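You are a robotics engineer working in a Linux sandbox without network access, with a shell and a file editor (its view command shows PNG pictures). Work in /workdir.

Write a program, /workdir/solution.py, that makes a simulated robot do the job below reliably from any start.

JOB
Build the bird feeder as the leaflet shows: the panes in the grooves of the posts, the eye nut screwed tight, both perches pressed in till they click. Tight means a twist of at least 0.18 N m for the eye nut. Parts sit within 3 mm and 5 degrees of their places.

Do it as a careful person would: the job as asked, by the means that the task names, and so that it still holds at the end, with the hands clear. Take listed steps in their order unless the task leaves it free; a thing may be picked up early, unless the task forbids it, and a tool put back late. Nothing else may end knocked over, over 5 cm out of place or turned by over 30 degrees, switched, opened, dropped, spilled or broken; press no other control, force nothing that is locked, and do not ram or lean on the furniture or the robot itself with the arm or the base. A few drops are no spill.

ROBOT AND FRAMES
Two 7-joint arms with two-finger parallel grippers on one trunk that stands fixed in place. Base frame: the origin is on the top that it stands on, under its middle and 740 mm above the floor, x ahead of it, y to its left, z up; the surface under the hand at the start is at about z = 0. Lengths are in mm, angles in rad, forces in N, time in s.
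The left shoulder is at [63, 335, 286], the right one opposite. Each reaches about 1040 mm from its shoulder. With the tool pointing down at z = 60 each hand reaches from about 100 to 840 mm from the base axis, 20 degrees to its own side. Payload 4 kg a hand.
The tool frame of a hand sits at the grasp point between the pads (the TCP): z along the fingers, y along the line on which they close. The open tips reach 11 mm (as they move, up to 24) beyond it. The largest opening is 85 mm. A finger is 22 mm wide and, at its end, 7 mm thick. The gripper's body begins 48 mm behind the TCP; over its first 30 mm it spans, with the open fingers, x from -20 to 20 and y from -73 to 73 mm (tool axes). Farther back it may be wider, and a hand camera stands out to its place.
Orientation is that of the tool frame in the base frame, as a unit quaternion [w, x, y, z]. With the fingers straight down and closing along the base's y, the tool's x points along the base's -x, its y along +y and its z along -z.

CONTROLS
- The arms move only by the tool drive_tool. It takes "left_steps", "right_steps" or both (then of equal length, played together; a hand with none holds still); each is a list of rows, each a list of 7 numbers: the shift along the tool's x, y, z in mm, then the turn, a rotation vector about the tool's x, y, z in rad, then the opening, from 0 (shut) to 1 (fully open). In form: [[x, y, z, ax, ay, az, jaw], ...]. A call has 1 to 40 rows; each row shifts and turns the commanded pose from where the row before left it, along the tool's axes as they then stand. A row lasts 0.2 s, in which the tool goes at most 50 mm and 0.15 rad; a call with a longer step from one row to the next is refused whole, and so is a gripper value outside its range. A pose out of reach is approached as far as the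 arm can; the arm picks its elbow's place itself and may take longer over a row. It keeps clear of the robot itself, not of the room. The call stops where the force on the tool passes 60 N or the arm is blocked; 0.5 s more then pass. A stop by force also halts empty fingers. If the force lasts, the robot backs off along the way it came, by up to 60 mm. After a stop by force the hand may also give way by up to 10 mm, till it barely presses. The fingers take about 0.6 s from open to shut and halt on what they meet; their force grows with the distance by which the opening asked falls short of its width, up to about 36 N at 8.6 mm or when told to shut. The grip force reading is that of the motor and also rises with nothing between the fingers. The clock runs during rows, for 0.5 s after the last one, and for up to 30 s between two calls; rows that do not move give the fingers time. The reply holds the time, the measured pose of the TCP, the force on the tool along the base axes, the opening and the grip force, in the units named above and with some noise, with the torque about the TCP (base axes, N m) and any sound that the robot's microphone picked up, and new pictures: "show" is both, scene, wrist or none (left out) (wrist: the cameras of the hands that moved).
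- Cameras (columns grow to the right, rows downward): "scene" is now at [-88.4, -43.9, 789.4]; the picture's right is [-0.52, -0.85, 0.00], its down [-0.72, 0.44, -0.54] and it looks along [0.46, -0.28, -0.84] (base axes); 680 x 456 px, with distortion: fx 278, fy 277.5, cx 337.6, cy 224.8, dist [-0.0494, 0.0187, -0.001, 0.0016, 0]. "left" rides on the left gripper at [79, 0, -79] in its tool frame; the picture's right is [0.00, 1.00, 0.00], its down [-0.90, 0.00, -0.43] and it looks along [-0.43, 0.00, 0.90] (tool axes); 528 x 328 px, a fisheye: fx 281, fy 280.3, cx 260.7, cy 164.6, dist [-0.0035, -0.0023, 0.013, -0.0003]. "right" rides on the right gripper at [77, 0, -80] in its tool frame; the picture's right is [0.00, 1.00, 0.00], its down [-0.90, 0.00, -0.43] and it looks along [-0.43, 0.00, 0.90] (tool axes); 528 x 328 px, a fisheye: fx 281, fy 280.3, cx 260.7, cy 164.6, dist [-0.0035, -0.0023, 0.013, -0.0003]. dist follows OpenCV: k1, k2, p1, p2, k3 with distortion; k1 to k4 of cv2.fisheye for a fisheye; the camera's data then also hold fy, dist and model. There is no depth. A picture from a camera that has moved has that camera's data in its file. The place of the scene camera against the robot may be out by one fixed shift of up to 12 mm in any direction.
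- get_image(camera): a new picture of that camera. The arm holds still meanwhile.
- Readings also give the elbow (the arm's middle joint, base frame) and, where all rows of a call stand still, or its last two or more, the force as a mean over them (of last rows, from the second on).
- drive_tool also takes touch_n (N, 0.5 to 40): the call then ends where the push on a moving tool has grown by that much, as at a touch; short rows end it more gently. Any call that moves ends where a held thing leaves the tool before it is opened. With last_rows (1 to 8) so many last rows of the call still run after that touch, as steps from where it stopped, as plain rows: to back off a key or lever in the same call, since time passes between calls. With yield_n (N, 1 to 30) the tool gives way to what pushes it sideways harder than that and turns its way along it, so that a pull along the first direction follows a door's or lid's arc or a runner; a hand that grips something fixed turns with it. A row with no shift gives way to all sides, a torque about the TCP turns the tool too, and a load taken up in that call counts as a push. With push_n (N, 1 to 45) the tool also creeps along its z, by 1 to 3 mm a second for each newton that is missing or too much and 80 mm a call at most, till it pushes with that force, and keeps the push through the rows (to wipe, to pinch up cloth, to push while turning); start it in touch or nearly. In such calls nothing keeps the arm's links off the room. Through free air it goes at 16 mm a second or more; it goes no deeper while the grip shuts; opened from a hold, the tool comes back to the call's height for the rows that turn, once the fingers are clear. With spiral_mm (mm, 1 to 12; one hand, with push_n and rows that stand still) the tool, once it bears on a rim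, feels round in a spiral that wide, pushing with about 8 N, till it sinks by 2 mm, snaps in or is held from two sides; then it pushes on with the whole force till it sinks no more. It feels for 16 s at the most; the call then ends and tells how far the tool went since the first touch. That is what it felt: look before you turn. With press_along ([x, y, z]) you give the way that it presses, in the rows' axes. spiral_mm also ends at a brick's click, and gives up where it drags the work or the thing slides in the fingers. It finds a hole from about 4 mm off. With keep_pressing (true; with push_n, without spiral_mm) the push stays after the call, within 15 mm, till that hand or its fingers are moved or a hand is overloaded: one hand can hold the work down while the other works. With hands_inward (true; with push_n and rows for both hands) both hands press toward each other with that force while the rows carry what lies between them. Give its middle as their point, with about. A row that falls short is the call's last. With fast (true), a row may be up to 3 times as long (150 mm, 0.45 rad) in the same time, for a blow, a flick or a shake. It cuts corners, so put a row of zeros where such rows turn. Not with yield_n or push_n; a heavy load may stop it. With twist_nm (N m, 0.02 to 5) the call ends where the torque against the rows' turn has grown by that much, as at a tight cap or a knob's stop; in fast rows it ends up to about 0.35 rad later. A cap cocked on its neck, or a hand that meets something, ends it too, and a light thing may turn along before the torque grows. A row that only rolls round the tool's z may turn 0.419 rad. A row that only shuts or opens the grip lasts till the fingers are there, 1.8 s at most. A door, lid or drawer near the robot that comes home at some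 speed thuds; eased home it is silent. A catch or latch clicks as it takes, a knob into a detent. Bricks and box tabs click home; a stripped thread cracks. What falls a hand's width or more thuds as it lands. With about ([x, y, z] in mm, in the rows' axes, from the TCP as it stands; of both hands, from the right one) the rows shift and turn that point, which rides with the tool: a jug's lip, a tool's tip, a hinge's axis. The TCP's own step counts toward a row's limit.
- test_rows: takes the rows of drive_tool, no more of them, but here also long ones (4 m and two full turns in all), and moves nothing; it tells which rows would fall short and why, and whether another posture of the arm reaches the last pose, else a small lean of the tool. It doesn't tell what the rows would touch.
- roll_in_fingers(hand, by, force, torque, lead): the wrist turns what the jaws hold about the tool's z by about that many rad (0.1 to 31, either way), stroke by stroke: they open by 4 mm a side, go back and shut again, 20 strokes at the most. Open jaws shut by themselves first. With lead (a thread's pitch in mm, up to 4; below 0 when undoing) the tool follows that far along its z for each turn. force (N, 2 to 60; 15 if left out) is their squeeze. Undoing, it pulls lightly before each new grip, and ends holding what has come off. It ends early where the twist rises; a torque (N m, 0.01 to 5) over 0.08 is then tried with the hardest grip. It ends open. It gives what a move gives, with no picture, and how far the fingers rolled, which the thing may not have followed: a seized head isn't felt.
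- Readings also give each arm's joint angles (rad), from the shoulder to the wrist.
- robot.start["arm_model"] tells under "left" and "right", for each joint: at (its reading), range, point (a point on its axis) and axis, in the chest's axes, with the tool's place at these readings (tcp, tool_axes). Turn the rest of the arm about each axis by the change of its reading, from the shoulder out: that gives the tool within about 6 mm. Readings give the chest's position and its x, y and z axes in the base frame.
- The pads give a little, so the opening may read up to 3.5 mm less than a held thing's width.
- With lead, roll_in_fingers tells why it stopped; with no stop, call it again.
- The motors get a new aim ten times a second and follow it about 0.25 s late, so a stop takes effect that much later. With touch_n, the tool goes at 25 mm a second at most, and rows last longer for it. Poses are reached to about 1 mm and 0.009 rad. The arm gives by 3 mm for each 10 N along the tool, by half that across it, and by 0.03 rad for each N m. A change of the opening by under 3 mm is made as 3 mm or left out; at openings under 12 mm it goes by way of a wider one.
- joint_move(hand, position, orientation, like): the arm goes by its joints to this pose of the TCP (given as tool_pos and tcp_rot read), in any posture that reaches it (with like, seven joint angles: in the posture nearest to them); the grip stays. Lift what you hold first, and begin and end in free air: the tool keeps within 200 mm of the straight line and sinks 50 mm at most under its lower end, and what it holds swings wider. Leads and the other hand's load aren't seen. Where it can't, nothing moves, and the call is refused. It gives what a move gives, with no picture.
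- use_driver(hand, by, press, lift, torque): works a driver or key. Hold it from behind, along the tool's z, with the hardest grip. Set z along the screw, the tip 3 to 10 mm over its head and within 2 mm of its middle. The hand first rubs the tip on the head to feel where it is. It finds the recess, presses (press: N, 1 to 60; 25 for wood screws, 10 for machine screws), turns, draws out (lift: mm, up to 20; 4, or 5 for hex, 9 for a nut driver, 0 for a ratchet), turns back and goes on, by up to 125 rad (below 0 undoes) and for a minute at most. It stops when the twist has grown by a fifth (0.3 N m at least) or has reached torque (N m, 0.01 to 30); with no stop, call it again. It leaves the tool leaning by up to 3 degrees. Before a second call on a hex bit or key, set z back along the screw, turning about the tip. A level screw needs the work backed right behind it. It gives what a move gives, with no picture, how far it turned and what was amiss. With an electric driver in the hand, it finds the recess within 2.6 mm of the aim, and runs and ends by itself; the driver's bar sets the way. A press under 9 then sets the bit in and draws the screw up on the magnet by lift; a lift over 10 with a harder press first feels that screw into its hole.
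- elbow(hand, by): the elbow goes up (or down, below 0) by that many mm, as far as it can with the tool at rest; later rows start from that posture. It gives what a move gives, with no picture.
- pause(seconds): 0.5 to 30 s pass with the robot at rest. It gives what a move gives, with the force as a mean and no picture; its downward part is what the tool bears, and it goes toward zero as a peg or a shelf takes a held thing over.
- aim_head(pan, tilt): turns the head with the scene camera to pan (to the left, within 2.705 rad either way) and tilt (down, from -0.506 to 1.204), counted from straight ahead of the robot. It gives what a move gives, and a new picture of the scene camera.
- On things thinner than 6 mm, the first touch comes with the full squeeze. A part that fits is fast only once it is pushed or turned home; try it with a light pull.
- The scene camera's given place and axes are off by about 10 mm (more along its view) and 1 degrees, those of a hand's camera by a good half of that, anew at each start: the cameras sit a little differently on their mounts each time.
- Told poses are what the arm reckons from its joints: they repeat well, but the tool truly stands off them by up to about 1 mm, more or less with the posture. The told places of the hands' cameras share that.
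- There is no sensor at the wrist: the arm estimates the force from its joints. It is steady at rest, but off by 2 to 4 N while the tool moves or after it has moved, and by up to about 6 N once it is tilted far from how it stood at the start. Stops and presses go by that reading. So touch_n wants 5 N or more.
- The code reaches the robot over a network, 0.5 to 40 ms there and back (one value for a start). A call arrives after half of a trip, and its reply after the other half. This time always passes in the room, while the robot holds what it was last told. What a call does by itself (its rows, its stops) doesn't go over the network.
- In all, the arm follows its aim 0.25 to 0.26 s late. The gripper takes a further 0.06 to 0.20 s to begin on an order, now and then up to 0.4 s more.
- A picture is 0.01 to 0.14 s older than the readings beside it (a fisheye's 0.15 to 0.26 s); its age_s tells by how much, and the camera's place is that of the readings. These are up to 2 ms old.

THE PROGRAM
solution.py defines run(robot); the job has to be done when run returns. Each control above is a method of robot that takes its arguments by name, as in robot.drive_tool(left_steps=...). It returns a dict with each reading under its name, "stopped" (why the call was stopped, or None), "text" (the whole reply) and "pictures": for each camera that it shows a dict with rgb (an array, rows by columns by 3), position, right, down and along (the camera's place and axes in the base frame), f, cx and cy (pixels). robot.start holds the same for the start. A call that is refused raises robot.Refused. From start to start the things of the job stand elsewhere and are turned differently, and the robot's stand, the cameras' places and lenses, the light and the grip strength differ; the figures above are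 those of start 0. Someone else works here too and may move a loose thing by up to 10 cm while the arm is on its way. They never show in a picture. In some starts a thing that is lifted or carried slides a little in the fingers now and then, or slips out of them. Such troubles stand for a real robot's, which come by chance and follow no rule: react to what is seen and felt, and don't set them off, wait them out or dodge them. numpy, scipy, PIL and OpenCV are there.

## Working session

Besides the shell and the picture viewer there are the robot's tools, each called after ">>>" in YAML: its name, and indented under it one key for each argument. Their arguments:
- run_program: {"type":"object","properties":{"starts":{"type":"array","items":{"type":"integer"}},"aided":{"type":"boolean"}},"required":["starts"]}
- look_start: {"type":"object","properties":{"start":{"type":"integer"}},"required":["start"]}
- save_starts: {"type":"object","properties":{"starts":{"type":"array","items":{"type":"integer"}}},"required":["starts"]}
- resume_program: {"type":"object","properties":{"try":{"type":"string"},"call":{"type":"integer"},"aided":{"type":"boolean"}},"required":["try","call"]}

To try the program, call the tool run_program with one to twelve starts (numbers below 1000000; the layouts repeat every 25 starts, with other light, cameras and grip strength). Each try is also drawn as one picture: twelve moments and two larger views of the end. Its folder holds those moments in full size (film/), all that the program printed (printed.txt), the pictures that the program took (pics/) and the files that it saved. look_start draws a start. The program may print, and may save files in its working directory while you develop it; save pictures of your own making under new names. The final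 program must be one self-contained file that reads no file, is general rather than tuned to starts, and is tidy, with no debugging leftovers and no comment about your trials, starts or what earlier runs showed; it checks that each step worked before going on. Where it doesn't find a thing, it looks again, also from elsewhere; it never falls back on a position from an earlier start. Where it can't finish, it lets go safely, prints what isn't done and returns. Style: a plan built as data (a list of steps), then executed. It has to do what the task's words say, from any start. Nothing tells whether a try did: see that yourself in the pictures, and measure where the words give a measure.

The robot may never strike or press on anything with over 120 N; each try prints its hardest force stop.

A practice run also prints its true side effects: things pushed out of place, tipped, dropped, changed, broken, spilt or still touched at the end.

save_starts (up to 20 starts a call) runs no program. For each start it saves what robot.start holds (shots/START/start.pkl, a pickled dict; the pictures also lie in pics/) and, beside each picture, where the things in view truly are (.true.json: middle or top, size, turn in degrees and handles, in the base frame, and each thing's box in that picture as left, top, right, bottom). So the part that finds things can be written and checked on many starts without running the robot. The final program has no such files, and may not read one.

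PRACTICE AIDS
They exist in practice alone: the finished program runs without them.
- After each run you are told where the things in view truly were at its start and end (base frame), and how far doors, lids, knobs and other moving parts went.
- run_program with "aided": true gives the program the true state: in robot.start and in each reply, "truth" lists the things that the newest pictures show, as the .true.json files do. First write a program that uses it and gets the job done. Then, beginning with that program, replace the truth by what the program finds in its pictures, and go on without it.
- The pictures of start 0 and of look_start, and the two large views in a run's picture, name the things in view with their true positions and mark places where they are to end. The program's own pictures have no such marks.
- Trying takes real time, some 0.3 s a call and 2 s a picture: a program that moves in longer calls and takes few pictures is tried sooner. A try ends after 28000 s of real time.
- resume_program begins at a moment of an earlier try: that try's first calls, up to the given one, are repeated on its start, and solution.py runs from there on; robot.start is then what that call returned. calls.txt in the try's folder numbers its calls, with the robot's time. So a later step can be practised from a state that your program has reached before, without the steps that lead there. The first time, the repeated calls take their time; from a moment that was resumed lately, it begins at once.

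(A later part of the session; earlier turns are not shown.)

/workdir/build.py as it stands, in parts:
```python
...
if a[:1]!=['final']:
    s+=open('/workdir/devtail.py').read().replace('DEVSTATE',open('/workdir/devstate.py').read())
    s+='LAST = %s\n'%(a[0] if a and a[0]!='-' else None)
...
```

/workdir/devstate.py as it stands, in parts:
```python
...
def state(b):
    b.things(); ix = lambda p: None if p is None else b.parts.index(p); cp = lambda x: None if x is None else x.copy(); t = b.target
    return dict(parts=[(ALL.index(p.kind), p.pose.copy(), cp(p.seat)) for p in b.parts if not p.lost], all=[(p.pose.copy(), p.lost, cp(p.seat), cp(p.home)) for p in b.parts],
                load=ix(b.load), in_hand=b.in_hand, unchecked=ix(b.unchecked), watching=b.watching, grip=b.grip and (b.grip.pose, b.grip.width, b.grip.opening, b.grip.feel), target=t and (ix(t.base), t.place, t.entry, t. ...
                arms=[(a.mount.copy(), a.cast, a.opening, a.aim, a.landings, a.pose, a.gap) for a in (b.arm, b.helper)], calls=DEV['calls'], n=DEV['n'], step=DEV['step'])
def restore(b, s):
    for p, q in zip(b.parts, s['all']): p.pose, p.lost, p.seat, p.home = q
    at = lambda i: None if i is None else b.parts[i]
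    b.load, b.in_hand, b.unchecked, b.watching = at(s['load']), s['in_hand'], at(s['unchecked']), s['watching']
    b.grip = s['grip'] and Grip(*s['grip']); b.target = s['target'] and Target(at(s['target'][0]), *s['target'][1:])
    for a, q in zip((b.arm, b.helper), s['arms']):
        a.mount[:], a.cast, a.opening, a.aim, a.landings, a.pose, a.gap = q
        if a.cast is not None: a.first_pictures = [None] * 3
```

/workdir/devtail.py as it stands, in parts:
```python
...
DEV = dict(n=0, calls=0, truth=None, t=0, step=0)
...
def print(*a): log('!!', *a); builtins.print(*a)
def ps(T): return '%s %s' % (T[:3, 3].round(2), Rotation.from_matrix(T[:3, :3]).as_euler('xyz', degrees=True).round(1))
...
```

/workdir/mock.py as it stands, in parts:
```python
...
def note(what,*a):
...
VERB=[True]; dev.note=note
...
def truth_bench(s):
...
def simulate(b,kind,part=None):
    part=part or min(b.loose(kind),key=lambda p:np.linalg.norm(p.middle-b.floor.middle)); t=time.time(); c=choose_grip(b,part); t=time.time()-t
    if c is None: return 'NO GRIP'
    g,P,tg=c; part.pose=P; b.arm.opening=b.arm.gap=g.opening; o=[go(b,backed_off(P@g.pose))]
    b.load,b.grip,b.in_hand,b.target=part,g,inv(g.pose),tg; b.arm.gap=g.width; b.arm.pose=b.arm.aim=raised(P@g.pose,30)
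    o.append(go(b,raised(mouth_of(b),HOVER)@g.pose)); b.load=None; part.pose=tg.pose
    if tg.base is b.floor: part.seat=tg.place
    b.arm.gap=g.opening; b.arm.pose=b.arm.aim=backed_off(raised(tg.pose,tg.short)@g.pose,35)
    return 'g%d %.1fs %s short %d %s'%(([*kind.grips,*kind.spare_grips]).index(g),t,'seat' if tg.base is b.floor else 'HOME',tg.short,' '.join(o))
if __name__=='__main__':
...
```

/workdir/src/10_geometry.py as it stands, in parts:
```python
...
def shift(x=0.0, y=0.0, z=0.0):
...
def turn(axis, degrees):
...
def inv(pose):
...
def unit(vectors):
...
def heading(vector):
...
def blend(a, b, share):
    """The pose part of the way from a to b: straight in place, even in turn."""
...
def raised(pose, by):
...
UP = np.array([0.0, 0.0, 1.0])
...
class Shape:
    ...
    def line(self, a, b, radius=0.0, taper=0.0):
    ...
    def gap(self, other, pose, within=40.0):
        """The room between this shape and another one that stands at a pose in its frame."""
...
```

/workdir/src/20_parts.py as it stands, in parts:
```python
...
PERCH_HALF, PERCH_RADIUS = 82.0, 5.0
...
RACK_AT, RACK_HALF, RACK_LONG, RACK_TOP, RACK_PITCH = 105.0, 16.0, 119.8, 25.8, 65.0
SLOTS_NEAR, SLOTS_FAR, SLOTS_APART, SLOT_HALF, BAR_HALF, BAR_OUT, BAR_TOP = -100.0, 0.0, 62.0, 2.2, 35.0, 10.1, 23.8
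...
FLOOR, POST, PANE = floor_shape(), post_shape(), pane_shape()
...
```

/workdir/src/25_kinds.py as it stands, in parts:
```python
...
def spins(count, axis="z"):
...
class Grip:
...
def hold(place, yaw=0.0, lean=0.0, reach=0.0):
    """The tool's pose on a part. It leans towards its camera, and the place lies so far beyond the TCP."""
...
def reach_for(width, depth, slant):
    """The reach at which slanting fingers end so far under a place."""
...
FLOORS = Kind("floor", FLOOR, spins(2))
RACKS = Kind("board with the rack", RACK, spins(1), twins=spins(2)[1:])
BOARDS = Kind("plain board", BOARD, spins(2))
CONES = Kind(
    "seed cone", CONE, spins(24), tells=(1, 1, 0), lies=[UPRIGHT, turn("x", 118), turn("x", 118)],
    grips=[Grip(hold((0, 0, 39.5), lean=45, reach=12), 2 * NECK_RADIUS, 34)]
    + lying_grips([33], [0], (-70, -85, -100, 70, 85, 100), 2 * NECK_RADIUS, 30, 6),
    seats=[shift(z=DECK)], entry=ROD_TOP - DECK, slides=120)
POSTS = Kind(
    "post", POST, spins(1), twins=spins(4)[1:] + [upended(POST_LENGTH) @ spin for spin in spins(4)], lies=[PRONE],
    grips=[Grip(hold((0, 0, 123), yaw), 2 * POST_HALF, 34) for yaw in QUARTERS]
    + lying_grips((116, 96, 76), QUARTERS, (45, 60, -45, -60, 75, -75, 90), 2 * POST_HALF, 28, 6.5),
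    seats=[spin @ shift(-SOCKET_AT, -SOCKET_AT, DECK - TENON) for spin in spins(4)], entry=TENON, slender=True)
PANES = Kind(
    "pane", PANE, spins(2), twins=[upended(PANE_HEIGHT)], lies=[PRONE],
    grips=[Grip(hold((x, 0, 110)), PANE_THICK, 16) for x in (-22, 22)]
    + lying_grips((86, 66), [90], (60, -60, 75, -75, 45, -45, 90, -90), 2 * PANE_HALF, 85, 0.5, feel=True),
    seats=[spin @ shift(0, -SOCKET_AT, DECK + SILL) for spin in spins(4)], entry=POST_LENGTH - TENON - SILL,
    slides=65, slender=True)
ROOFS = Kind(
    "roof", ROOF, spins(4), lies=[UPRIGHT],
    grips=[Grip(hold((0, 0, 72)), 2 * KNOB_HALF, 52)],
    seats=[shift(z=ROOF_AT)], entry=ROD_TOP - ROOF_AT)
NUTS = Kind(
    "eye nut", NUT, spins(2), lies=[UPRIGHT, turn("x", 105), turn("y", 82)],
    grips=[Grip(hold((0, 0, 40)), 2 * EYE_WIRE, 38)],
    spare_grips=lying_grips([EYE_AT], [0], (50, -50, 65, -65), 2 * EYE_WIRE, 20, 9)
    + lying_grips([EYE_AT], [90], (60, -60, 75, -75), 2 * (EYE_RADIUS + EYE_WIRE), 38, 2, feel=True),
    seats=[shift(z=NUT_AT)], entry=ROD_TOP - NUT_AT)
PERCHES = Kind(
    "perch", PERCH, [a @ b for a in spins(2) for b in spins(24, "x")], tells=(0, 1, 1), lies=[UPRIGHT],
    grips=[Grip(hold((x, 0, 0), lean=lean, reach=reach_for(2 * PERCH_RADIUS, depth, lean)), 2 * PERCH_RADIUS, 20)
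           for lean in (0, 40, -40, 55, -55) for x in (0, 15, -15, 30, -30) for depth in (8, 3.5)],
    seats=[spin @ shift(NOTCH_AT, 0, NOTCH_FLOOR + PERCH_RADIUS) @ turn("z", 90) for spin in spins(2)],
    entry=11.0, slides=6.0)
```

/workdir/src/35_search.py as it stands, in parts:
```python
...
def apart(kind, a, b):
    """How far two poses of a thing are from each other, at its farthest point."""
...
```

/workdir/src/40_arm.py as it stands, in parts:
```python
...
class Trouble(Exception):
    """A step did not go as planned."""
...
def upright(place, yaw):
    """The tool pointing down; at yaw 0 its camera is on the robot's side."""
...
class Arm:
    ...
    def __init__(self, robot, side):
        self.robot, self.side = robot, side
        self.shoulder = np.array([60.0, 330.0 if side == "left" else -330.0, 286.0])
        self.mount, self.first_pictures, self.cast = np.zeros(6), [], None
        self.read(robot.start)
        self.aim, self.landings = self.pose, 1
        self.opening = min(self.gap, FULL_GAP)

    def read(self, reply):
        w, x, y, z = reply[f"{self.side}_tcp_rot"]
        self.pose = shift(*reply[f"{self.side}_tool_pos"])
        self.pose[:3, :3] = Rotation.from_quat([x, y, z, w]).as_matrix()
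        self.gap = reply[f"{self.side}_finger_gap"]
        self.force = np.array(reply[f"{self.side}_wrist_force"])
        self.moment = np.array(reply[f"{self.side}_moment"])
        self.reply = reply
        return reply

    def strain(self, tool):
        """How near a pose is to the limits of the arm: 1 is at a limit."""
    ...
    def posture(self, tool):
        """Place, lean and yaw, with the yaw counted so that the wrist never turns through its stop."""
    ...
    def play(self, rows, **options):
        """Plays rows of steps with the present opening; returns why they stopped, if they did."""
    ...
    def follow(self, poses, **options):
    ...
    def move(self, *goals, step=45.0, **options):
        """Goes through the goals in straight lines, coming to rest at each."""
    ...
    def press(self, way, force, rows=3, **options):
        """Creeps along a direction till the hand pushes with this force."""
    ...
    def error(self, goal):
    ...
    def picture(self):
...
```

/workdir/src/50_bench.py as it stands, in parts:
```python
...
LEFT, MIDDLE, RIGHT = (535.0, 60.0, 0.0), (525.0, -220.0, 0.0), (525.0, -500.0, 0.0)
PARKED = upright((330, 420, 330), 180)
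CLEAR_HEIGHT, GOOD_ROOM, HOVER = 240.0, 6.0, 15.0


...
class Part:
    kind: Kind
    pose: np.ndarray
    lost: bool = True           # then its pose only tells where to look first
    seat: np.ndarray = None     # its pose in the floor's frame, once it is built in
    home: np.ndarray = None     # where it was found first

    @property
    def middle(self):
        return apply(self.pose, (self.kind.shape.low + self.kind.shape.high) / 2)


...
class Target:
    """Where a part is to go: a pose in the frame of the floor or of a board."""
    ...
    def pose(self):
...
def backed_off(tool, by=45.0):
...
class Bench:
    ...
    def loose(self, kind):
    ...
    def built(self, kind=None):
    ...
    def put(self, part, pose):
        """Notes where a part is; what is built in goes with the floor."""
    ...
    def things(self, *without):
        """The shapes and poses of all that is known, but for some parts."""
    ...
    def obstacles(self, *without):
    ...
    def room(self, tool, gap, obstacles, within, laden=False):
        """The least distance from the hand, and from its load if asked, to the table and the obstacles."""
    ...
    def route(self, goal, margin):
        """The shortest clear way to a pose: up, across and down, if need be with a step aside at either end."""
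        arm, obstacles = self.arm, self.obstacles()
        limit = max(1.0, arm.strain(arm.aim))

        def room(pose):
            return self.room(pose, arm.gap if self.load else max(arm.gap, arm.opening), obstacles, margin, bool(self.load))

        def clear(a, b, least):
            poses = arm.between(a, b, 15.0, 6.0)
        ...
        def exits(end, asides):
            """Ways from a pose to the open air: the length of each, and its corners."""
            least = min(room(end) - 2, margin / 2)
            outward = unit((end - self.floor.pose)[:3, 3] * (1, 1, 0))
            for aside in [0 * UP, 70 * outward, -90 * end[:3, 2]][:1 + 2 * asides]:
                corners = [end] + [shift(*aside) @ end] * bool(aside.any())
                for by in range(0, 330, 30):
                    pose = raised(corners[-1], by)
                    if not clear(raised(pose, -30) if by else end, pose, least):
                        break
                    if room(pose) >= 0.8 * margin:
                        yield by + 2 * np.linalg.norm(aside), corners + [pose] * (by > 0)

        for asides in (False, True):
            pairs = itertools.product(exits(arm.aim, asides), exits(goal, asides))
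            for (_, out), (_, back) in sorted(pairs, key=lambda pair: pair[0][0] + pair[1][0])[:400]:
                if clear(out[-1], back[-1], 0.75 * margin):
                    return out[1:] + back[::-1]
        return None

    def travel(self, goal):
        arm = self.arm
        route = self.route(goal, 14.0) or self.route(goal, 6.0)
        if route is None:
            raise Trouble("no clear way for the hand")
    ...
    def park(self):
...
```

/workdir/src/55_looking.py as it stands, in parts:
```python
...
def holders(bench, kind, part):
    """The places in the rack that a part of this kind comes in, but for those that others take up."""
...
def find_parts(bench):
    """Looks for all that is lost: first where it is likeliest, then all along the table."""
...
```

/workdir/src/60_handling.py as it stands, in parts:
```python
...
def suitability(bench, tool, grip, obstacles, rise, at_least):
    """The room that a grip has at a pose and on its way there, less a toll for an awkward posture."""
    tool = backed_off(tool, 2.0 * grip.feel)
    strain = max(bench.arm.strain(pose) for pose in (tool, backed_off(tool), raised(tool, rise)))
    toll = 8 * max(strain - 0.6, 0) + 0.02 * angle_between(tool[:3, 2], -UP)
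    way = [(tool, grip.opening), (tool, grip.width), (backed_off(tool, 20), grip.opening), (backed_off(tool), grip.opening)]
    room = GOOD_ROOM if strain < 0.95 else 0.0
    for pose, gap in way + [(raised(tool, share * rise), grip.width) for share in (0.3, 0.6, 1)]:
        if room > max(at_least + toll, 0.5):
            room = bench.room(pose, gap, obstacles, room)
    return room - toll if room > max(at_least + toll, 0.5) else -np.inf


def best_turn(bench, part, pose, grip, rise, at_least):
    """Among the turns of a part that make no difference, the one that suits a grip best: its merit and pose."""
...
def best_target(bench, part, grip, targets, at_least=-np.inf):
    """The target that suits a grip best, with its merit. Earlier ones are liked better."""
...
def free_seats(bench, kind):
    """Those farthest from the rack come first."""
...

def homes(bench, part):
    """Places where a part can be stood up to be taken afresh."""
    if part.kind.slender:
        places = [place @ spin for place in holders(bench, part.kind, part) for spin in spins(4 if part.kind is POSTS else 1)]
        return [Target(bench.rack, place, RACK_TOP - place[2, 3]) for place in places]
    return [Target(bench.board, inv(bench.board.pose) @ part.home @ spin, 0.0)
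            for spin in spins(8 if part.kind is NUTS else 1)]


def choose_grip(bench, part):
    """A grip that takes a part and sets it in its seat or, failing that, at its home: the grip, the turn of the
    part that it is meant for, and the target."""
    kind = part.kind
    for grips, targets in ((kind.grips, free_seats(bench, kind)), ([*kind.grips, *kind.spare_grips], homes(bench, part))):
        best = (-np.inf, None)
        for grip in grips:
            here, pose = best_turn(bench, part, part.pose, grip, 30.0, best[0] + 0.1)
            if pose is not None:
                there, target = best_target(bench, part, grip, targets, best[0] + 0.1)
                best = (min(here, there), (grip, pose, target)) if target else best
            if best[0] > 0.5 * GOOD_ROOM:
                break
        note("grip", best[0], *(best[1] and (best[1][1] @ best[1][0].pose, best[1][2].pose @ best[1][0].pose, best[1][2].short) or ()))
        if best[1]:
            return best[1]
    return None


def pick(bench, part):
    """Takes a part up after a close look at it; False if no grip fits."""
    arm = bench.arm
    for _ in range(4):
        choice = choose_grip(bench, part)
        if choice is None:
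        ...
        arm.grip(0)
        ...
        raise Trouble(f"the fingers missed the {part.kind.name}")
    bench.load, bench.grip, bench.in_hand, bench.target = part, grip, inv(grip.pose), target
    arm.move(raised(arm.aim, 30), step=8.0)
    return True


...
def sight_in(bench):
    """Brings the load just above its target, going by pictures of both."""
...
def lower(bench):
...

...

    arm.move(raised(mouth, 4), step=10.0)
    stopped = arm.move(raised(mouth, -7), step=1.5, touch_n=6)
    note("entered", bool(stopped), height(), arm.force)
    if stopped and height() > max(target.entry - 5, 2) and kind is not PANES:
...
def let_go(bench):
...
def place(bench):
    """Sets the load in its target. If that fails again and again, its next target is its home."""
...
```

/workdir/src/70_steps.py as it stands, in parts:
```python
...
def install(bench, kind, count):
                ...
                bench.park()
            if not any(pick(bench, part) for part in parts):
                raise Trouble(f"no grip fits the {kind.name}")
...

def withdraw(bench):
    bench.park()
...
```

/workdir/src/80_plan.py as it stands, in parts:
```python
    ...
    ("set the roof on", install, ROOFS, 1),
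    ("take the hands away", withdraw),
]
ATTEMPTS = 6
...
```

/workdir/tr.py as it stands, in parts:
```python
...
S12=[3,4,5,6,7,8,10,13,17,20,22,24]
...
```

```bash
cd /workdir; cat > m3.py <<'E'
from mock import *
VERB[0]=False
for s in (3,10,13):
    b=truth_bench(s)
    print(s,[(p.kind.name,p.pose[:3,3].round()) for p in b.parts if p.kind in (FLOORS,RACKS,BOARDS)],[p.kind.name for p in b.parts if p.lost])
    for kind in [CONES]+[POSTS]*4+[PANES]*4+[ROOFS,NUTS]:
        p=b.loose(kind)[0]; p.seat=free_seats(b,kind)[0].place; b.put(b.floor,b.floor.pose)
    part=min(b.loose(PERCHES),key=lambda p:np.linalg.norm(p.middle-b.floor.middle))
    g,P,tg=choose_grip(b,part); A=P@g.pose; B=raised(tg.pose,26)@g.pose
    print(b.arm.posture(A),b.arm.posture(B))
    ob=b.obstacles(part)
    print('up',[(round(b.room(raised(B,h),10,ob,20)),round(b.arm.strain(raised(B,h)),2)) for h in range(0,300,30)])
    for aside in (70*unit((B-b.floor.pose)[:3,3]*(1,1,0)),-90*B[:3,2]):
        print('aside',[(round(b.room(shift(*aside)@raised(B,h),10,ob,20)),round(b.arm.strain(shift(*aside)@raised(B,h)),2)) for h in range(0,300,30)])
E
timeout 500 python3 m3.py
```

```text
3 [('floor', array([ 510., -196.,    0.])), ('board with the rack', array([ 524., -503.,    0.])), ('plain board', array([534.,  64.,   0.]))] []
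[605.54  99.77  41.57  -0.04  -0.26   0.   262.  ] [605.54  99.77  67.57  -0.04  -0.26   0.   262.  ]
up [(20, np.float64(0.64)), (20, np.float64(0.66)), (20, np.float64(0.69)), (20, np.float64(0.72)), (20, np.float64(0.76)), (20, np.float64(0.8)), (20, np.float64(0.84)), (20, np.float64(0.9)), (20, np.float64(0.95)), (20, np.float64(1.01))]
aside [(20, np.float64(0.91)), (20, np.float64(0.93)), (20, np.float64(0.96)), (20, np.float64(0.98)), (20, np.float64(1.02)), (20, np.float64(1.06)), (20, np.float64(1.1)), (20, np.float64(1.15)), (20, np.float64(1.2)), (20, np.float64(1.26))]
aside [(20, np.float64(0.66)), (20, np.float64(0.69)), (20, np.float64(0.73)), (20, np.float64(0.78)), (20, np.float64(0.83)), (20, np.float64(0.89)), (20, np.float64(0.95)), (20, np.float64(1.02)), (20, np.float64(1.09)), (20, np.float64(1.16))]
10 [('floor', array([ 538., -210.,    0.])), ('board with the rack', array([ 518., -497.,    0.])), ('plain board', array([532.,  66.,   0.]))] []
[602.21  64.85  39.07   0.7   -0.01   0.   269.  ] [ 431.74 -283.04   65.78    0.9    -0.44    0.    301.15]
up [(18, np.float64(0.75)), (15, np.float64(0.77)), (12, np.float64(0.78)), (10, np.float64(0.82)), (20, np.float64(0.86)), (20, np.float64(0.9)), (20, np.float64(0.94)), (20, np.float64(0.97)), (20, np.float64(1.01)), (20, np.float64(1.04))]
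aside [(-22, np.float64(0.85)), (-6, np.float64(0.87)), (9, np.float64(0.87)), (20, np.float64(0.86)), (20, np.float64(0.84)), (20, np.float64(0.87)), (20, np.float64(0.91)), (20, np.float64(0.94)), (20, np.float64(0.97)), (20, np.float64(1.0))]
aside [(20, np.float64(0.79)), (20, np.float64(0.82)), (20, np.float64(0.85)), (20, np.float64(0.88)), (20, np.float64(0.91)), (20, np.float64(0.94)), (20, np.float64(0.97)), (20, np.float64(1.0)), (20, np.float64(1.03)), (20, np.float64(1.05))]
13 [('floor', array([ 526., -216.,    0.])), ('board with the rack', array([ 530., -515.,    0.])), ('plain board', array([533.,  59.,   0.]))] []
[602.52  76.    37.8   -0.    -0.     0.   271.  ] [ 421.33 -156.9    67.55   -0.14   -0.51    0.     75.  ]
up [(12, np.float64(0.86)), (13, np.float64(0.82)), (11, np.float64(0.88)), (10, np.float64(0.95)), (20, np.float64(1.01)), (20, np.float64(1.06)), (20, np.float64(1.05)), (20, np.float64(1.02)), (20, np.float64(0.99)), (20, np.float64(0.97))]
aside [(-25, np.float64(0.92)), (-9, np.float64(0.88)), (7, np.float64(0.84)), (20, np.float64(0.9)), (20, np.float64(0.95)), (20, np.float64(0.99)), (20, np.float64(1.02)), (20, np.float64(1.05)), (20, np.float64(1.07)), (20, np.float64(1.05))]
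aside [(20, np.float64(0.88)), (20, np.float64(0.95)), (20, np.float64(1.0)), (20, np.float64(1.04)), (20, np.float64(1.07)), (20, np.float64(1.05)), (20, np.float64(1.02)), (20, np.float64(1.0)), (20, np.float64(0.99)), (20, np.float64(0.97))]
```

```bash
cd /workdir; cat > m3.py <<'E'
from mock import *
VERB[0]=False
b=truth_bench(3)
for kind in [CONES]+[POSTS]*4+[PANES]*4+[ROOFS,NUTS]:
    p=b.loose(kind)[0]; p.seat=free_seats(b,kind)[0].place; b.put(b.floor,b.floor.pose)
part=min(b.loose(PERCHES),key=lambda p:np.linalg.norm(p.middle-b.floor.middle))
print([(p.kind.name,p.pose[:3,3].round()) for p in b.loose(PERCHES)], ps(b.floor.pose))
for i in (19,35,39,47):
    g=PERCHES.grips[i]; print(i,best_turn(b,part,part.pose,g,30,-np.inf)[0],best_target(b,part,g,free_seats(b,PERCHES))[0])
    for t in free_seats(b,PERCHES):
        for sp in spins(2):
            T=raised(t.pose,6)@sp@g.pose; print('   ',T[:3,3].round(),round(b.arm.strain(T),2),[(round(b.room(T,20,[o],20))) for o in b.obstacles(part)])
E
timeout 500 python3 m3.py
```

```text
[('perch', array([611.,  99.,  21.])), ('perch', array([660.,  92.,  21.]))] [ 510. -196.    0.] rpy [0. 0. 5.]
19 -1.4760519815955635 -inf
    [ 622. -235.   56.] 0.39 [7, 20, 20, 20, 5, 20, 20, 17, 20, 18, 3, 20, 20, 20, 20, 20, 20]
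    [ 613. -138.   56.] 0.72 [6, 20, 5, 20, 20, 20, 18, 17, 20, 20, 3, 20, 20, 20, 20, 20, 20]
    [ 398. -157.   56.] 0.15 [6, 20, 20, 5, 20, 20, 18, 20, 17, 20, 3, 20, 20, 20, 20, 20, 20]
    [ 407. -254.   56.] 0.39 [7, 20, 20, 20, 20, 5, 20, 20, 17, 18, 3, 20, 20, 20, 20, 20, 20]
35 -inf 3.0950437690086927
    [ 621. -230.   53.] 0.46 [4, 15, 20, 20, 7, 20, 20, 19, 20, 20, 6, 20, 20, 20, 20, 20, 20]
    [ 614. -144.   53.] 0.84 [4, 20, 7, 20, 20, 20, 20, 18, 20, 20, 6, 20, 20, 16, 20, 20, 20]
    [ 399. -162.   53.] 0.13 [4, 20, 20, 7, 20, 20, 20, 20, 18, 20, 6, 20, 20, 16, 20, 14, 20]
    [ 406. -248.   53.] 0.24 [4, 9, 20, 20, 20, 7, 20, 20, 18, 20, 6, 20, 20, 20, 20, 20, 20]
39 -inf 3.6709843069205084
    [ 623. -245.   53.] 0.49 [6, 5, 20, 20, 14, 20, 20, 20, 20, 20, 14, 20, 20, 20, 20, 20, 20]
    [ 613. -129.   53.] 0.88 [6, 20, 14, 20, 20, 20, 20, 20, 20, 20, 14, 20, 20, 16, 20, 20, 20]
    [ 397. -147.   53.] 0.18 [6, 20, 20, 14, 20, 20, 20, 20, 20, 20, 14, 20, 20, 17, 20, 13, 20]
    [ 407. -263.   53.] 0.19 [6, 6, 20, 20, 20, 14, 20, 20, 20, 20, 14, 20, 20, 20, 20, 20, 20]
47 -inf 2.841336142886435
    [ 613. -129.   53.] 0.88 [6, 20, 14, 20, 20, 20, 20, 20, 20, 20, 20, 20, 20, 20, 20, 20, 20]
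    [ 623. -245.   53.] 0.82 [6, 20, 20, 20, 14, 20, 20, 20, 20, 20, 20, 20, 20, 20, 20, 20, 20]
    [ 407. -263.   53.] 0.99 [6, 20, 20, 20, 20, 14, 20, 20, 20, 20, 20, 20, 20, 20, 20, 20, 20]
    [ 397. -147.   53.] 0.95 [6, 20, 20, 14, 20, 20, 20, 20, 20, 20, 20, 20, 20, 20, 20, 13, 20]
```

```bash
cd /workdir; python3 - <<'E'
p='src/25_kinds.py'; s=open(p).read()
s=s.replace("for lean in (0, 40, -40, 55, -55) for x in (0, 15, -15, 30, -30) for depth in (8, 3.5)],","for lean in (0, 42, -42, 55, -55, 30, -30) for x in (0, 15, -15, 30, -30) for depth in (7, 3)],")
open(p,'w').write(s)

p='src/50_bench.py'; s=open(p).read()
s=s.replace('''        for asides in (False, True):
            pairs = itertools.product(exits(arm.aim, asides), exits(goal, asides))
            for (_, out), (_, back) in sorted(pairs, key=lambda pair: pair[0][0] + pair[1][0])[:400]:
                if clear(out[-1], back[-1], 0.75 * margin):
                    return out[1:] + back[::-1]
        return None
''','''        for asides in (False, True):
            ends = list(exits(arm.aim, asides)), list(exits(goal, asides))
            for (_, out), (_, back) in sorted(itertools.product(*ends), key=lambda pair: pair[0][0] + pair[1][0])[:300]:
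                if clear(out[-1], back[-1], 0.75 * margin):
                    return out[1:] + back[::-1]
        for hub in HUBS:
            out, back = (next((way for _, way in ways if clear(way[-1], hub, 0.75 * margin)), None) for ways in ends)
            if out and back:
                return out[1:] + [hub] + back[::-1]
        return None
''')
s=s.replace('''"""The shortest clear way to a pose: up, across and down, if need be with a step aside at either end."""''','''"""A clear way to a pose: up, across and down; if need be with a step aside at its ends, or through a hub."""''')
s=s.replace('''PARKED = upright((330, 420, 330), 180)
''','''PARKED = upright((330, 420, 330), 180)
HUBS = [upright((500, y, z), yaw) for z in (300, 380) for y in (-220, -450, 0) for yaw in (180, 90, 270)]
''')
open(p,'w').write(s)

p='src/60_handling.py'; s=open(p).read()
s=s.replace('''    strain = max(bench.arm.strain(pose) for pose in (tool, backed_off(tool), raised(tool, rise)))
''','''    strain = max(bench.arm.strain(pose) for pose in (tool, backed_off(tool), raised(tool, rise), raised(tool, rise + 100)))
''')
a=s.index("def homes("); b=s.index("def pick(")
s=s[:a]+'''def homes(bench, part):
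    """Other places where a part can be set down to be taken afresh. A perch can lie on the slots of the panes."""
    kind = part.kind
    if kind.slender:
        places = [place @ spin for place in holders(bench, kind, part) for spin in spins(4 if kind is POSTS else 1)]
        targets = [Target(bench.rack, place, RACK_TOP - place[2, 3]) for place in places]
    elif kind is PERCHES:
        targets = [Target(bench.rack, shift(x, 0, BAR_TOP + 4.5) @ turn("z", 90), 0.0) for x in (SLOTS_FAR, SLOTS_NEAR)]
    else:
        targets = [Target(bench.board, inv(bench.board.pose) @ part.home @ spin, 0.0)
                   for spin in spins(8 if kind is NUTS else 1)]
    standing = [other.pose for other in bench.loose(kind) if other is not bench.load and not other.lost]
    return [target for target in targets if all(apart(kind, target.pose, pose) > 8 for pose in standing)]


def choose_grip(bench, part, to_seat):
    """A grip that takes a part and sets it in a seat, or at a home: the grip, the turn of the part that it is meant
    for, and the target."""
    kind, best = part.kind, (-np.inf, None)
    targets = free_seats(bench, kind) if to_seat else homes(bench, part)
    for grip in kind.grips if to_seat else [*kind.grips, *kind.spare_grips]:
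        here, pose = best_turn(bench, part, part.pose, grip, 30.0, best[0] + 0.1)
        if pose is not None:
            there, target = best_target(bench, part, grip, targets, best[0] + 0.1)
            best = (min(here, there), (grip, pose, target)) if target else best
        if best[0] > 0.5 * GOOD_ROOM:
            break
    note("grip", best[0], *(best[1] and (best[1][1] @ best[1][0].pose, best[1][2].pose @ best[1][0].pose, best[1][2].short) or ()))
    return best[1]


'''+s[b:]
s=s.replace("def pick(bench, part):","def pick(bench, part, to_seat):").replace("choice = choose_grip(bench, part)","choice = choose_grip(bench, part, to_seat)")
open(p,'w').write(s)
p='src/70_steps.py'; s=open(p).read()
s=s.replace("if not any(pick(bench, part) for part in parts):","if not any(pick(bench, part, to_seat) for to_seat in (True, False) for part in parts):")
open(p,'w').write(s)

s=open('mock.py').read()
s=s.replace('''    part=part or min(b.loose(kind),key=lambda p:np.linalg.norm(p.middle-b.floor.middle)); t=time.time(); c=choose_grip(b,part); t=time.time()-t
    if c is None: return 'NO GRIP'
''','''    parts=[part] if part else sorted(b.loose(kind),key=lambda p:np.linalg.norm(p.middle-b.floor.middle)); t=time.time()
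    part,c=next(((p,c) for ts in (True,False) for p in parts for c in [choose_grip(b,p,ts)] if c),(None,None)); t=time.time()-t
    if c is None: return 'NO GRIP'
''')
s=s.replace("return 'g%d %.1fs %s short %d %s'%(","return 'g%d %.1fs %s x%.0f short %d %s'%(").replace("else 'HOME',tg.short,","else 'HOME',tg.pose[0,3],tg.short,")
open('mock.py','w').write(s)
E
cat > m2.py <<'E'
from mock import *
VERB[0]=False
rng=np.random.default_rng(int(sys.argv[1]))
for s in [int(a) for a in sys.argv[2:]] or S12:
    b=truth_bench(s)
    if int(sys.argv[1]):
        while True:
            a=rng.uniform(0,7); P=shift(*(rng.uniform(40,100)*np.array([np.cos(a),np.sin(a)])))@b.floor.pose@turn('z',rng.uniform(-10,10))
            if P[0,3]<600 and min(FLOOR.gap(o,inv(P)@w) for o,w in b.things(b.floor))>8: break
        b.floor.pose=P
    for kind in [CONES]+[POSTS]*4+[PANES]*4+[ROOFS,NUTS]:
        p=b.loose(kind)[0]; p.seat=free_seats(b,kind)[0].place; b.put(b.floor,b.floor.pose)
    out=[]
    while b.loose(PERCHES) and len(out)<5: out.append(simulate(b,PERCHES))
    print(s,b.floor.pose[:2,3].round(),'yaw %.0f'%heading(b.floor.pose[:3,0]),' || '.join(out),flush=True)
E
(timeout 570 python3 m2.py 0 > /tmp/a.txt & timeout 570 python3 m2.py 1 > /tmp/b.txt; wait; cat /tmp/a.txt /tmp/b.txt)
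```

```text
3 [ 510. -196.] yaw 5 g43 18.1s seat x618 short 6 (-103, 2) m14 0.2s (3, 2) m14 0.6s || g43 4.8s seat x402 short 6 (0, 3) m14 0.5s (150, 4) m14 1.7s
4 [ 505. -218.] yaw 15 g18 3.0s seat x401 short 6 (30, 3) m14 0.2s (90, 3) m14 0.8s || g35 3.8s seat x609 short 6 (210, 3) m14 0.5s (30, 4) m14 0.9s
5 [ 533. -203.] yaw 2 g50 4.7s seat x425 short 0 (32, 2) m14 0.4s (269, 2) m14 0.5s || g43 4.2s seat x641 short 6 (150, 3) m14 0.2s (60, 4) m14 0.6s
6 [ 517. -220.] yaw 7 g43 7.7s seat x624 short 6 (60, 3) m14 0.3s (123, 3) m14 0.7s || g35 2.9s seat x410 short 6 (0, 3) m14 0.4s (120, 3) m14 0.8s
7 [ 549. -228.] yaw 5 g18 3.4s seat x441 short 0 (60, 3) m14 0.4s (299, 2) m14 0.7s || g43 3.6s seat x657 short 6 (150, 2) m14 0.2s (3, 2) m14 0.5s
8 [ 511. -252.] yaw -4 g35 6.2s seat x403 short 6 (60, 3) m14 0.2s (90, 3) m14 0.7s || g43 6.2s seat x619 short 6 (0, 1) m14 0.1s (60, 4) m14 1.0s
10 [ 538. -210.] yaw 14 g58 4.7s seat x433 short 0 (32, 2) m14 0.3s (90, 3) m14 0.5s || g43 4.9s seat x643 short 6 (150, 3) m14 0.7s (30, 4) m14 0.5s
13 [ 526. -216.] yaw -15 g8 2.4s seat x422 short 0 (30, 3) m14 0.3s (150, 2) m14 0.3s || g18 2.0s seat x630 short 6 (150, 3) m14 0.3s (60, 3) m14 0.3s
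17 [ 528. -230.] yaw 10 g19 3.4s seat x422 short 0 (30, 3) m14 0.4s (120, 3) m14 0.8s || g43 4.4s seat x634 short 6 (210, 3) m14 0.7s (3, 2) m14 0.5s
20 [ 508. -267.] yaw 10 g19 3.4s seat x402 short 6 (90, 3) m14 0.3s (60, 3) m14 0.8s || g35 3.6s seat x614 short 6 (120, 3) m14 0.8s (30, 4) m14 0.9s
22 [ 525. -189.] yaw -6 g18 3.2s seat x418 short 0 (90, 3) m14 0.3s (269, 2) m14 0.5s || g35 2.7s seat x632 short 6 (120, 3) m14 0.3s (90, 4) m14 0.6s
24 [ 524. -211.] yaw -20 g1 1.5s seat x423 short 0 (90, 3) m14 0.3s (210, 2) m14 0.5s || g18 1.8s seat x625 short 0 (150, 3) m14 0.2s (60, 3) m14 0.3s
3 [ 567. -226.] yaw 6 g19 3.1s seat x460 short 0 (30, 3) m14 0.3s (60, 3) m14 1.2s || g47 4.2s seat x674 short 6 (120, 4) m14 0.5s (90, 4) m14 0.8s
4 [ 589. -202.] yaw 16 g10 1.3s seat x485 short 0 (25, 2) m14 0.4s (60, 3) m14 1.0s || g47 4.1s seat x693 short 6 (150, 3) m6 2.4s (90, 3) m14 0.8s
5 [ 503. -250.] yaw 9 g43 9.6s seat x610 short 6 (-72, 2) m14 0.2s (60, 4) m14 0.8s || g35 3.3s seat x397 short 6 (0, 1) m14 0.1s (264, 3) m14 1.1s
6 [ 527. -176.] yaw 14 g27 6.5s seat x423 short 6 (-3, 2) m14 0.3s None m6 7.1s || g35 3.8s seat x632 short 6 None m6 3.2s (0, 3) m14 0.3s
7 [ 535. -190.] yaw 8 g51 6.5s seat x428 short 6 (36, 2) m14 0.4s (269, 2) m14 0.8s || g43 3.7s seat x642 short 6 (120, 3) m14 0.2s (3, 2) m14 0.5s
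8 [ 555. -230.] yaw -4 g10 1.6s seat x447 short 6 (60, 3) m14 0.4s (296, 2) m14 1.2s || g47 5.6s seat x663 short 6 (150, 3) m14 0.2s (90, 4) m14 1.1s
10 [ 577. -230.] yaw 21 g10 1.6s seat x476 short 0 (120, 3) m14 0.4s (60, 3) m14 1.0s || g43 2.9s seat x678 short 6 (120, 3) m14 0.8s (30, 4) m14 0.5s
13 [ 582. -214.] yaw -17 g1 0.1s seat x478 short 0 (120, 3) m14 0.3s (240, 2) m14 0.5s || g18 4.8s seat x685 short 6 (120, 3) m14 0.3s (60, 3) m14 0.3s
17 [ 570. -195.] yaw 5 g50 4.6s seat x463 short 0 (33, 2) m14 0.3s (269, 2) m14 0.5s || g43 3.9s seat x678 short 6 (150, 4) m14 0.4s (90, 4) m14 0.5s
20 [ 556. -240.] yaw 15 g10 1.6s seat x452 short 0 (120, 3) m14 0.4s (60, 3) m14 1.1s || g35 2.9s seat x661 short 6 (150, 4) m14 1.5s (90, 4) m14 0.7s
22 [ 533. -236.] yaw -8 g18 3.1s seat x426 short 0 (150, 3) m14 0.4s (209, 2) m14 0.4s || g43 5.1s seat x640 short 6 (120, 2) m14 0.2s (152, 3) m14 0.9s
24 [ 599. -168.] yaw -14 g1 0.1s seat x494 short 0 (-23, 2) m14 0.3s (60, 3) m14 0.5s || g1 3.6s HOME x525 short 0 (120, 3) m14 0.2s (150, 3) m14 0.8s || g35 4.8s seat x704 short 6 (-11, 2) m14 0.3s (30, 4) m14 0.8s
```

```bash
cd /workdir; python3 - <<'E'
p='src/50_bench.py'; s=open(p).read()
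s=s.replace('''            for aside in [0 * UP, 70 * outward, -90 * end[:3, 2]][:1 + 2 * asides]:
''','''            for aside in [0 * UP, 70 * outward, -90 * end[:3, 2], -120 * end[:3, 2] * (1, 1, 0)][:1 + 3 * asides]:
''')
s=s.replace('''    home: np.ndarray = None     # where it was found first
''','''    home: np.ndarray = None     # where it was found first
    fast: bool = False          # screwed tight or clicked in
''')
open(p,'w').write(s)

p='src/40_arm.py'; s=open(p).read()
s=s.replace('''        self.mount, self.first_pictures, self.cast = np.zeros(6), [], None
''','''        self.mount, self.first_pictures, self.cast, self.heard = np.zeros(6), [], None, ""
''')
s=s.replace('''        self.reply = reply
        return reply
''','''        self.heard += "".join(line for line in reply["text"].splitlines() if line.startswith("heard"))
        self.reply = reply
        return reply
''')
open(p,'w').write(s)

p='src/60_handling.py'; s=open(p).read()
s=s.replace('''    stopped = arm.move(raised(mouth, -7), step=1.5, touch_n=6)
''','''    stopped = arm.move(raised(mouth, -min(7, target.entry - target.short) if target.short else -7), step=1.5, touch_n=6)
''')
s=s.replace('''    bench.load, bench.grip, bench.in_hand, bench.target = part, grip, inv(grip.pose), target
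''','''    bench.load, bench.grip, bench.in_hand, bench.target, arm.heard = part, grip, inv(grip.pose), target, ""
''')
open(p,'w').write(s)

p='src/70_steps.py'; s=open(p).read()
s=s.replace('''def withdraw(bench):''','''def click_in(bench):
    """Presses the perches that lie in their notches with the shut fingertips, harder and harder till they snap."""
    arm = bench.arm
    for perch in bench.built(PERCHES):
        if not perch.fast and "snap" not in arm.heard:
            seat = bench.floor.pose @ min(PERCHES.seats, key=lambda seat: np.linalg.norm((seat - perch.seat)[:3, 3]))
            obstacles, best = bench.obstacles(perch), (-np.inf, None)
            for roll, spin, lean, x in itertools.product((0, 15, -15, 30, -30), spins(2), (0, 30, -30, 42, -42, 55, -55),
                                                         (0, 15, -15, 30, -30)):
                tips = hold((x, 0, PERCH_RADIUS), lean=lean, reach=reach_for(0, 0, lean))
                tool, toll = seat @ spin @ turn("x", roll) @ tips, 0.15 * abs(roll)
                merit = suitability(bench, tool, Grip(tips, 0, 0), obstacles, 10.0, best[0] + toll) - toll
                best = (merit, tool) if merit > best[0] else best
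            if best[1] is None:
                raise Trouble("the fingertips do not get at the perch")
            note("press", *best)
            arm.grip(0)
            bench.travel(raised(best[1], 10))
            note("touch", arm.move(raised(best[1], -5), step=1.5, touch_n=6), (arm.pose - best[1])[:3, 3])
            for force in (15, 25, 35, 45):
                if "snap" not in arm.heard and arm.error(best[1]) < 5:
                    arm.press(-UP, force)
                    note("pressed", force, (arm.pose - best[1])[:3, 3], arm.force)
            arm.move(raised(best[1], 10), step=3.0)
            if "snap" not in arm.heard:
                bench.unchecked = perch
                raise Trouble("the perch did not click")
        perch.fast = True


def withdraw(bench):''')
open(p,'w').write(s)
p='src/80_plan.py'; s=open(p).read()
s=s.replace('''    ("take the hands away", withdraw),
''','''    ("screw the eye nut tight", screw_on),
    ("lay perch 1 in its notches", install, PERCHES, 1),
    ("press perch 1 in", click_in),
    ("lay perch 2 in its notches", install, PERCHES, 2),
    ("press perch 2 in", click_in),
    ("take the hands away", withdraw),
''')
open(p,'w').write(s)
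open('src/72_nut.py','w').write('''

def screw_on(bench):
    arm = bench.arm
    find_parts(bench)
    bench.park()
    part = next(part for part in bench.parts if part.kind is NUTS)
    if bench.load is None:
        pick(bench, part, True)
    target = bench.target
    tool = target.pose @ inv(bench.in_hand)
    target.place = target.place @ turn("z", 325 - arm.posture(tool)[6])
    note("sight", sight_in(bench))
    goal = target.pose @ inv(bench.in_hand)
    arm.move(raised(goal, 10), step=10.0)
    note("touch", arm.move(raised(goal, -4), step=1.0, touch_n=6), (arm.pose - goal)[:3, 3], arm.force)
    arm.press(-UP, 8)
    note("pressed", (arm.pose - goal)[:3, 3], arm.force)
    arm.picture(); note("truth", str([t for t in DEV['truth'] or [] if 'nut' in t['name']]))
    for stroke in range(18):
        angle = np.radians(arm.posture(arm.pose)[6] - 90)
        rows = int(angle / 0.2) + 1
        before = arm.moment
        stopped = arm.play([(0, 0, 0, 0, 0, angle / rows)] * rows, push_n=8, twist_nm=0.25)
        note("stroke", stroke, str(stopped), (arm.pose - goal)[:3, 3], arm.posture(arm.pose)[6], arm.force, str(before), str(arm.moment), arm.gap)
        if stopped:
            arm.play(np.zeros((3, 6))); note("rest", arm.force, str(arm.moment), arm.reply["text"].replace("\\n", " | ")[:700])
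            break
        arm.grip(38)
        if stroke % 3 == 0:
            arm.picture(); note("truth", str([t for t in DEV['truth'] or [] if 'nut' in t['name'] or 'floor' in t['name']]))
        back = shift(*(goal - arm.pose)[:2, 3]) @ arm.pose @ turn("z", -180)
        arm.follow([blend(arm.aim, arm.aim @ turn("z", -179), k / 9) for k in range(1, 10)] + [back])
        arm.grip(0)
    let_go(bench)
    note("open", str(arm.moment))
    arm.picture(); note("truth", str([t for t in DEV['truth'] or [] if 'nut' in t['name'] or 'floor' in t['name']]))
    bench.unchecked = None
''')
E
python3 - <<'E'
p='/workdir/devstate.py'; s=open(p).read()
s=s.replace("calls=DEV['calls'], n=DEV['n']","fast=[p.fast for p in b.parts], heard=b.arm.heard, calls=DEV['calls'], n=DEV['n']")
s=s.replace("    at = lambda i: None if i is None else b.parts[i]\n","    at = lambda i: None if i is None else b.parts[i]\n    for p, f in zip(b.parts, s.get('fast', ())): p.fast = f\n    b.arm.heard = s.get('heard', '')\n")
open(p,'w').write(s)
E
python3 build.py
```

```text
(no output)
```

>>> run_program:
  starts: [4,5]
  aided: true

```text
start 4: the program ran to its end; ended at 447 s after 211 calls; force stops 0; side effects: none; picture: runs/014_start4/film.png
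truly, at the start (base frame, mm): bird feeder floor middle [505.0, -218.0, 101.0], turned 105.0 degrees; seed cone middle [634.0, -11.0, 28.0], turned 86.0 degrees; grooved post middle [626.0, -597.0, 76.0], turned 89.0 degrees; feeder pane middle [426.0, -434.0, 58.0], turned 89.0 degrees; grooved post middle [627.0, -532.0, 76.0], turned 89.0 degrees; feeder pane middle [424.0, -558.0, 58.0], turned 89.0 degrees; grooved post middle [628.0, -467.0, 76.0], turned 179.0 degrees; feeder pane middle [526.0, -436.0, 58.0], turned 89.0 degrees; grooved post middle [630.0, -402.0, 76.0], turned -1.0 degrees; feeder pane middle [524.0, -560.0, 58.0], turned 89.0 degrees; feeder roof middle [478.0, 129.0, 42.0], turned 86.0 degrees; eye nut middle [499.0, -13.0, 27.0], turned 86.0 degrees; round perch middle [609.0, 126.0, 21.0], turned 86.0 degrees; round perch middle [658.0, 123.0, 21.0], turned 86.0 degrees; cream parts board middle [523.0, -498.0, 13.0], turned 89.0 degrees; teal t-shirt middle [264.0, -746.0, 44.0], its own corners (two of the hem, then the upper outer ends) [[257.0, -748.0, 33.0], [251.0, -743.0, 7.0], [325.0, -756.0, 6.0], [181.0, -777.0, 6.0]], the middle of its top edge [262.0, -804.0, 7.0], 15% lying open
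truly, at the end (base frame, mm): bird feeder floor middle [506.0, -218.0, 101.0], turned 105.0 degrees; seed cone middle [506.0, -219.0, 38.0], turned -171.0 degrees; grooved post middle [473.0, -275.0, 68.0], turned 15.0 degrees; feeder pane middle [550.0, -206.0, 80.0], turned -75.0 degrees; grooved post middle [562.0, -250.0, 68.0], turned 107.0 degrees; feeder pane middle [517.0, -263.0, 80.0], turned -164.0 degrees; grooved post middle [538.0, -162.0, 68.0], turned -166.0 degrees; feeder pane middle [493.0, -174.0, 80.0], turned -165.0 degrees; grooved post middle [449.0, -186.0, 68.0], turned -76.0 degrees; feeder pane middle [461.0, -231.0, 80.0], turned 104.0 degrees; feeder roof middle [478.0, 129.0, 42.0], turned 86.0 degrees; eye nut middle [499.0, -13.0, 27.0], turned 86.0 degrees; round perch middle [609.0, 126.0, 21.0], turned 86.0 degrees; round perch middle [658.0, 123.0, 21.0], turned 86.0 degrees; leaflet middle [245.0, -246.0, 133.0], turned 91.0 degrees; cream parts board middle [523.0, -498.0, 13.0], turned 89.0 degrees
slide pane 2 into its grooves: the part slipped out of the fingers
slide pane 4 into its grooves: the pane does not sit as it should
slide pane 4 into its grooves: no grip fits the pane
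slide pane 4 into its grooves: no grip fits the pane
slide pane 4 into its grooves: no grip fits the pane
slide pane 4 into its grooves: no grip fits the pane
slide pane 4 into its grooves: no grip fits the pane
GAVE UP at 11 slide pane 4 into its grooves

start 5: the program ran to its end; ended at 491 s after 239 calls; force stops 0; side effects: none; picture: runs/014_start5/film.png
truly, at the start (base frame, mm): bird feeder floor middle [533.0, -203.0, 101.0], turned 92.0 degrees; seed cone middle [638.0, -42.0, 28.0], turned 88.0 degrees; grooved post middle [620.0, -599.0, 76.0], turned 89.0 degrees; feeder pane middle [420.0, -435.0, 58.0], turned 89.0 degrees; grooved post middle [621.0, -534.0, 76.0], turned 89.0 degrees; feeder pane middle [418.0, -559.0, 58.0], turned 89.0 degrees; grooved post middle [622.0, -469.0, 76.0], turned 179.0 degrees; feeder pane middle [520.0, -437.0, 58.0], turned 89.0 degrees; grooved post middle [623.0, -404.0, 76.0], turned -1.0 degrees; feeder pane middle [518.0, -561.0, 58.0], turned 89.0 degrees; feeder roof middle [477.0, 93.0, 42.0], turned 88.0 degrees; eye nut middle [503.0, -48.0, 27.0], turned 88.0 degrees; round perch middle [608.0, 94.0, 21.0], turned 88.0 degrees; round perch middle [658.0, 93.0, 21.0], turned 88.0 degrees; cream parts board middle [517.0, -499.0, 13.0], turned 89.0 degrees; cream parts board middle [536.0, 51.0, 11.0], turned 88.0 degrees
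truly, at the end (base frame, mm): bird feeder floor middle [533.0, -204.0, 101.0], turned 92.0 degrees; seed cone middle [533.0, -205.0, 38.0], turned -173.0 degrees; grooved post middle [489.0, -253.0, 68.0], turned 2.0 degrees; feeder pane middle [579.0, -203.0, 80.0], turned -88.0 degrees; grooved post middle [581.0, -248.0, 68.0], turned 92.0 degrees; feeder pane middle [535.0, -251.0, 80.0], turned -177.0 degrees; grooved post middle [577.0, -157.0, 68.0], turned -178.0 degrees; feeder pane middle [531.0, -158.0, 80.0], turned -177.0 degrees; grooved post middle [485.0, -161.0, 68.0], turned -87.0 degrees; feeder pane middle [487.0, -207.0, 80.0], turned -87.0 degrees; feeder roof middle [477.0, 93.0, 42.0], turned 88.0 degrees; eye nut middle [503.0, -48.0, 27.0], turned 88.0 degrees; round perch middle [608.0, 94.0, 21.0], turned 88.0 degrees; round perch middle [658.0, 93.0, 21.0], turned 88.0 degrees; cream parts board middle [517.0, -499.0, 13.0], turned 89.0 degrees; scrap tray middle [280.0, 315.0, 23.0], turned 90.0 degrees
slide pane 4 into its grooves: the pane does not sit as it should
slide pane 4 into its grooves: the pane is not where it seemed to be
slide pane 4 into its grooves: the pane is not where it seemed to be
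slide pane 4 into its grooves: no grip fits the pane
slide pane 4 into its grooves: no grip fits the pane
slide pane 4 into its grooves: no grip fits the pane
GAVE UP at 11 slide pane 4 into its grooves
```

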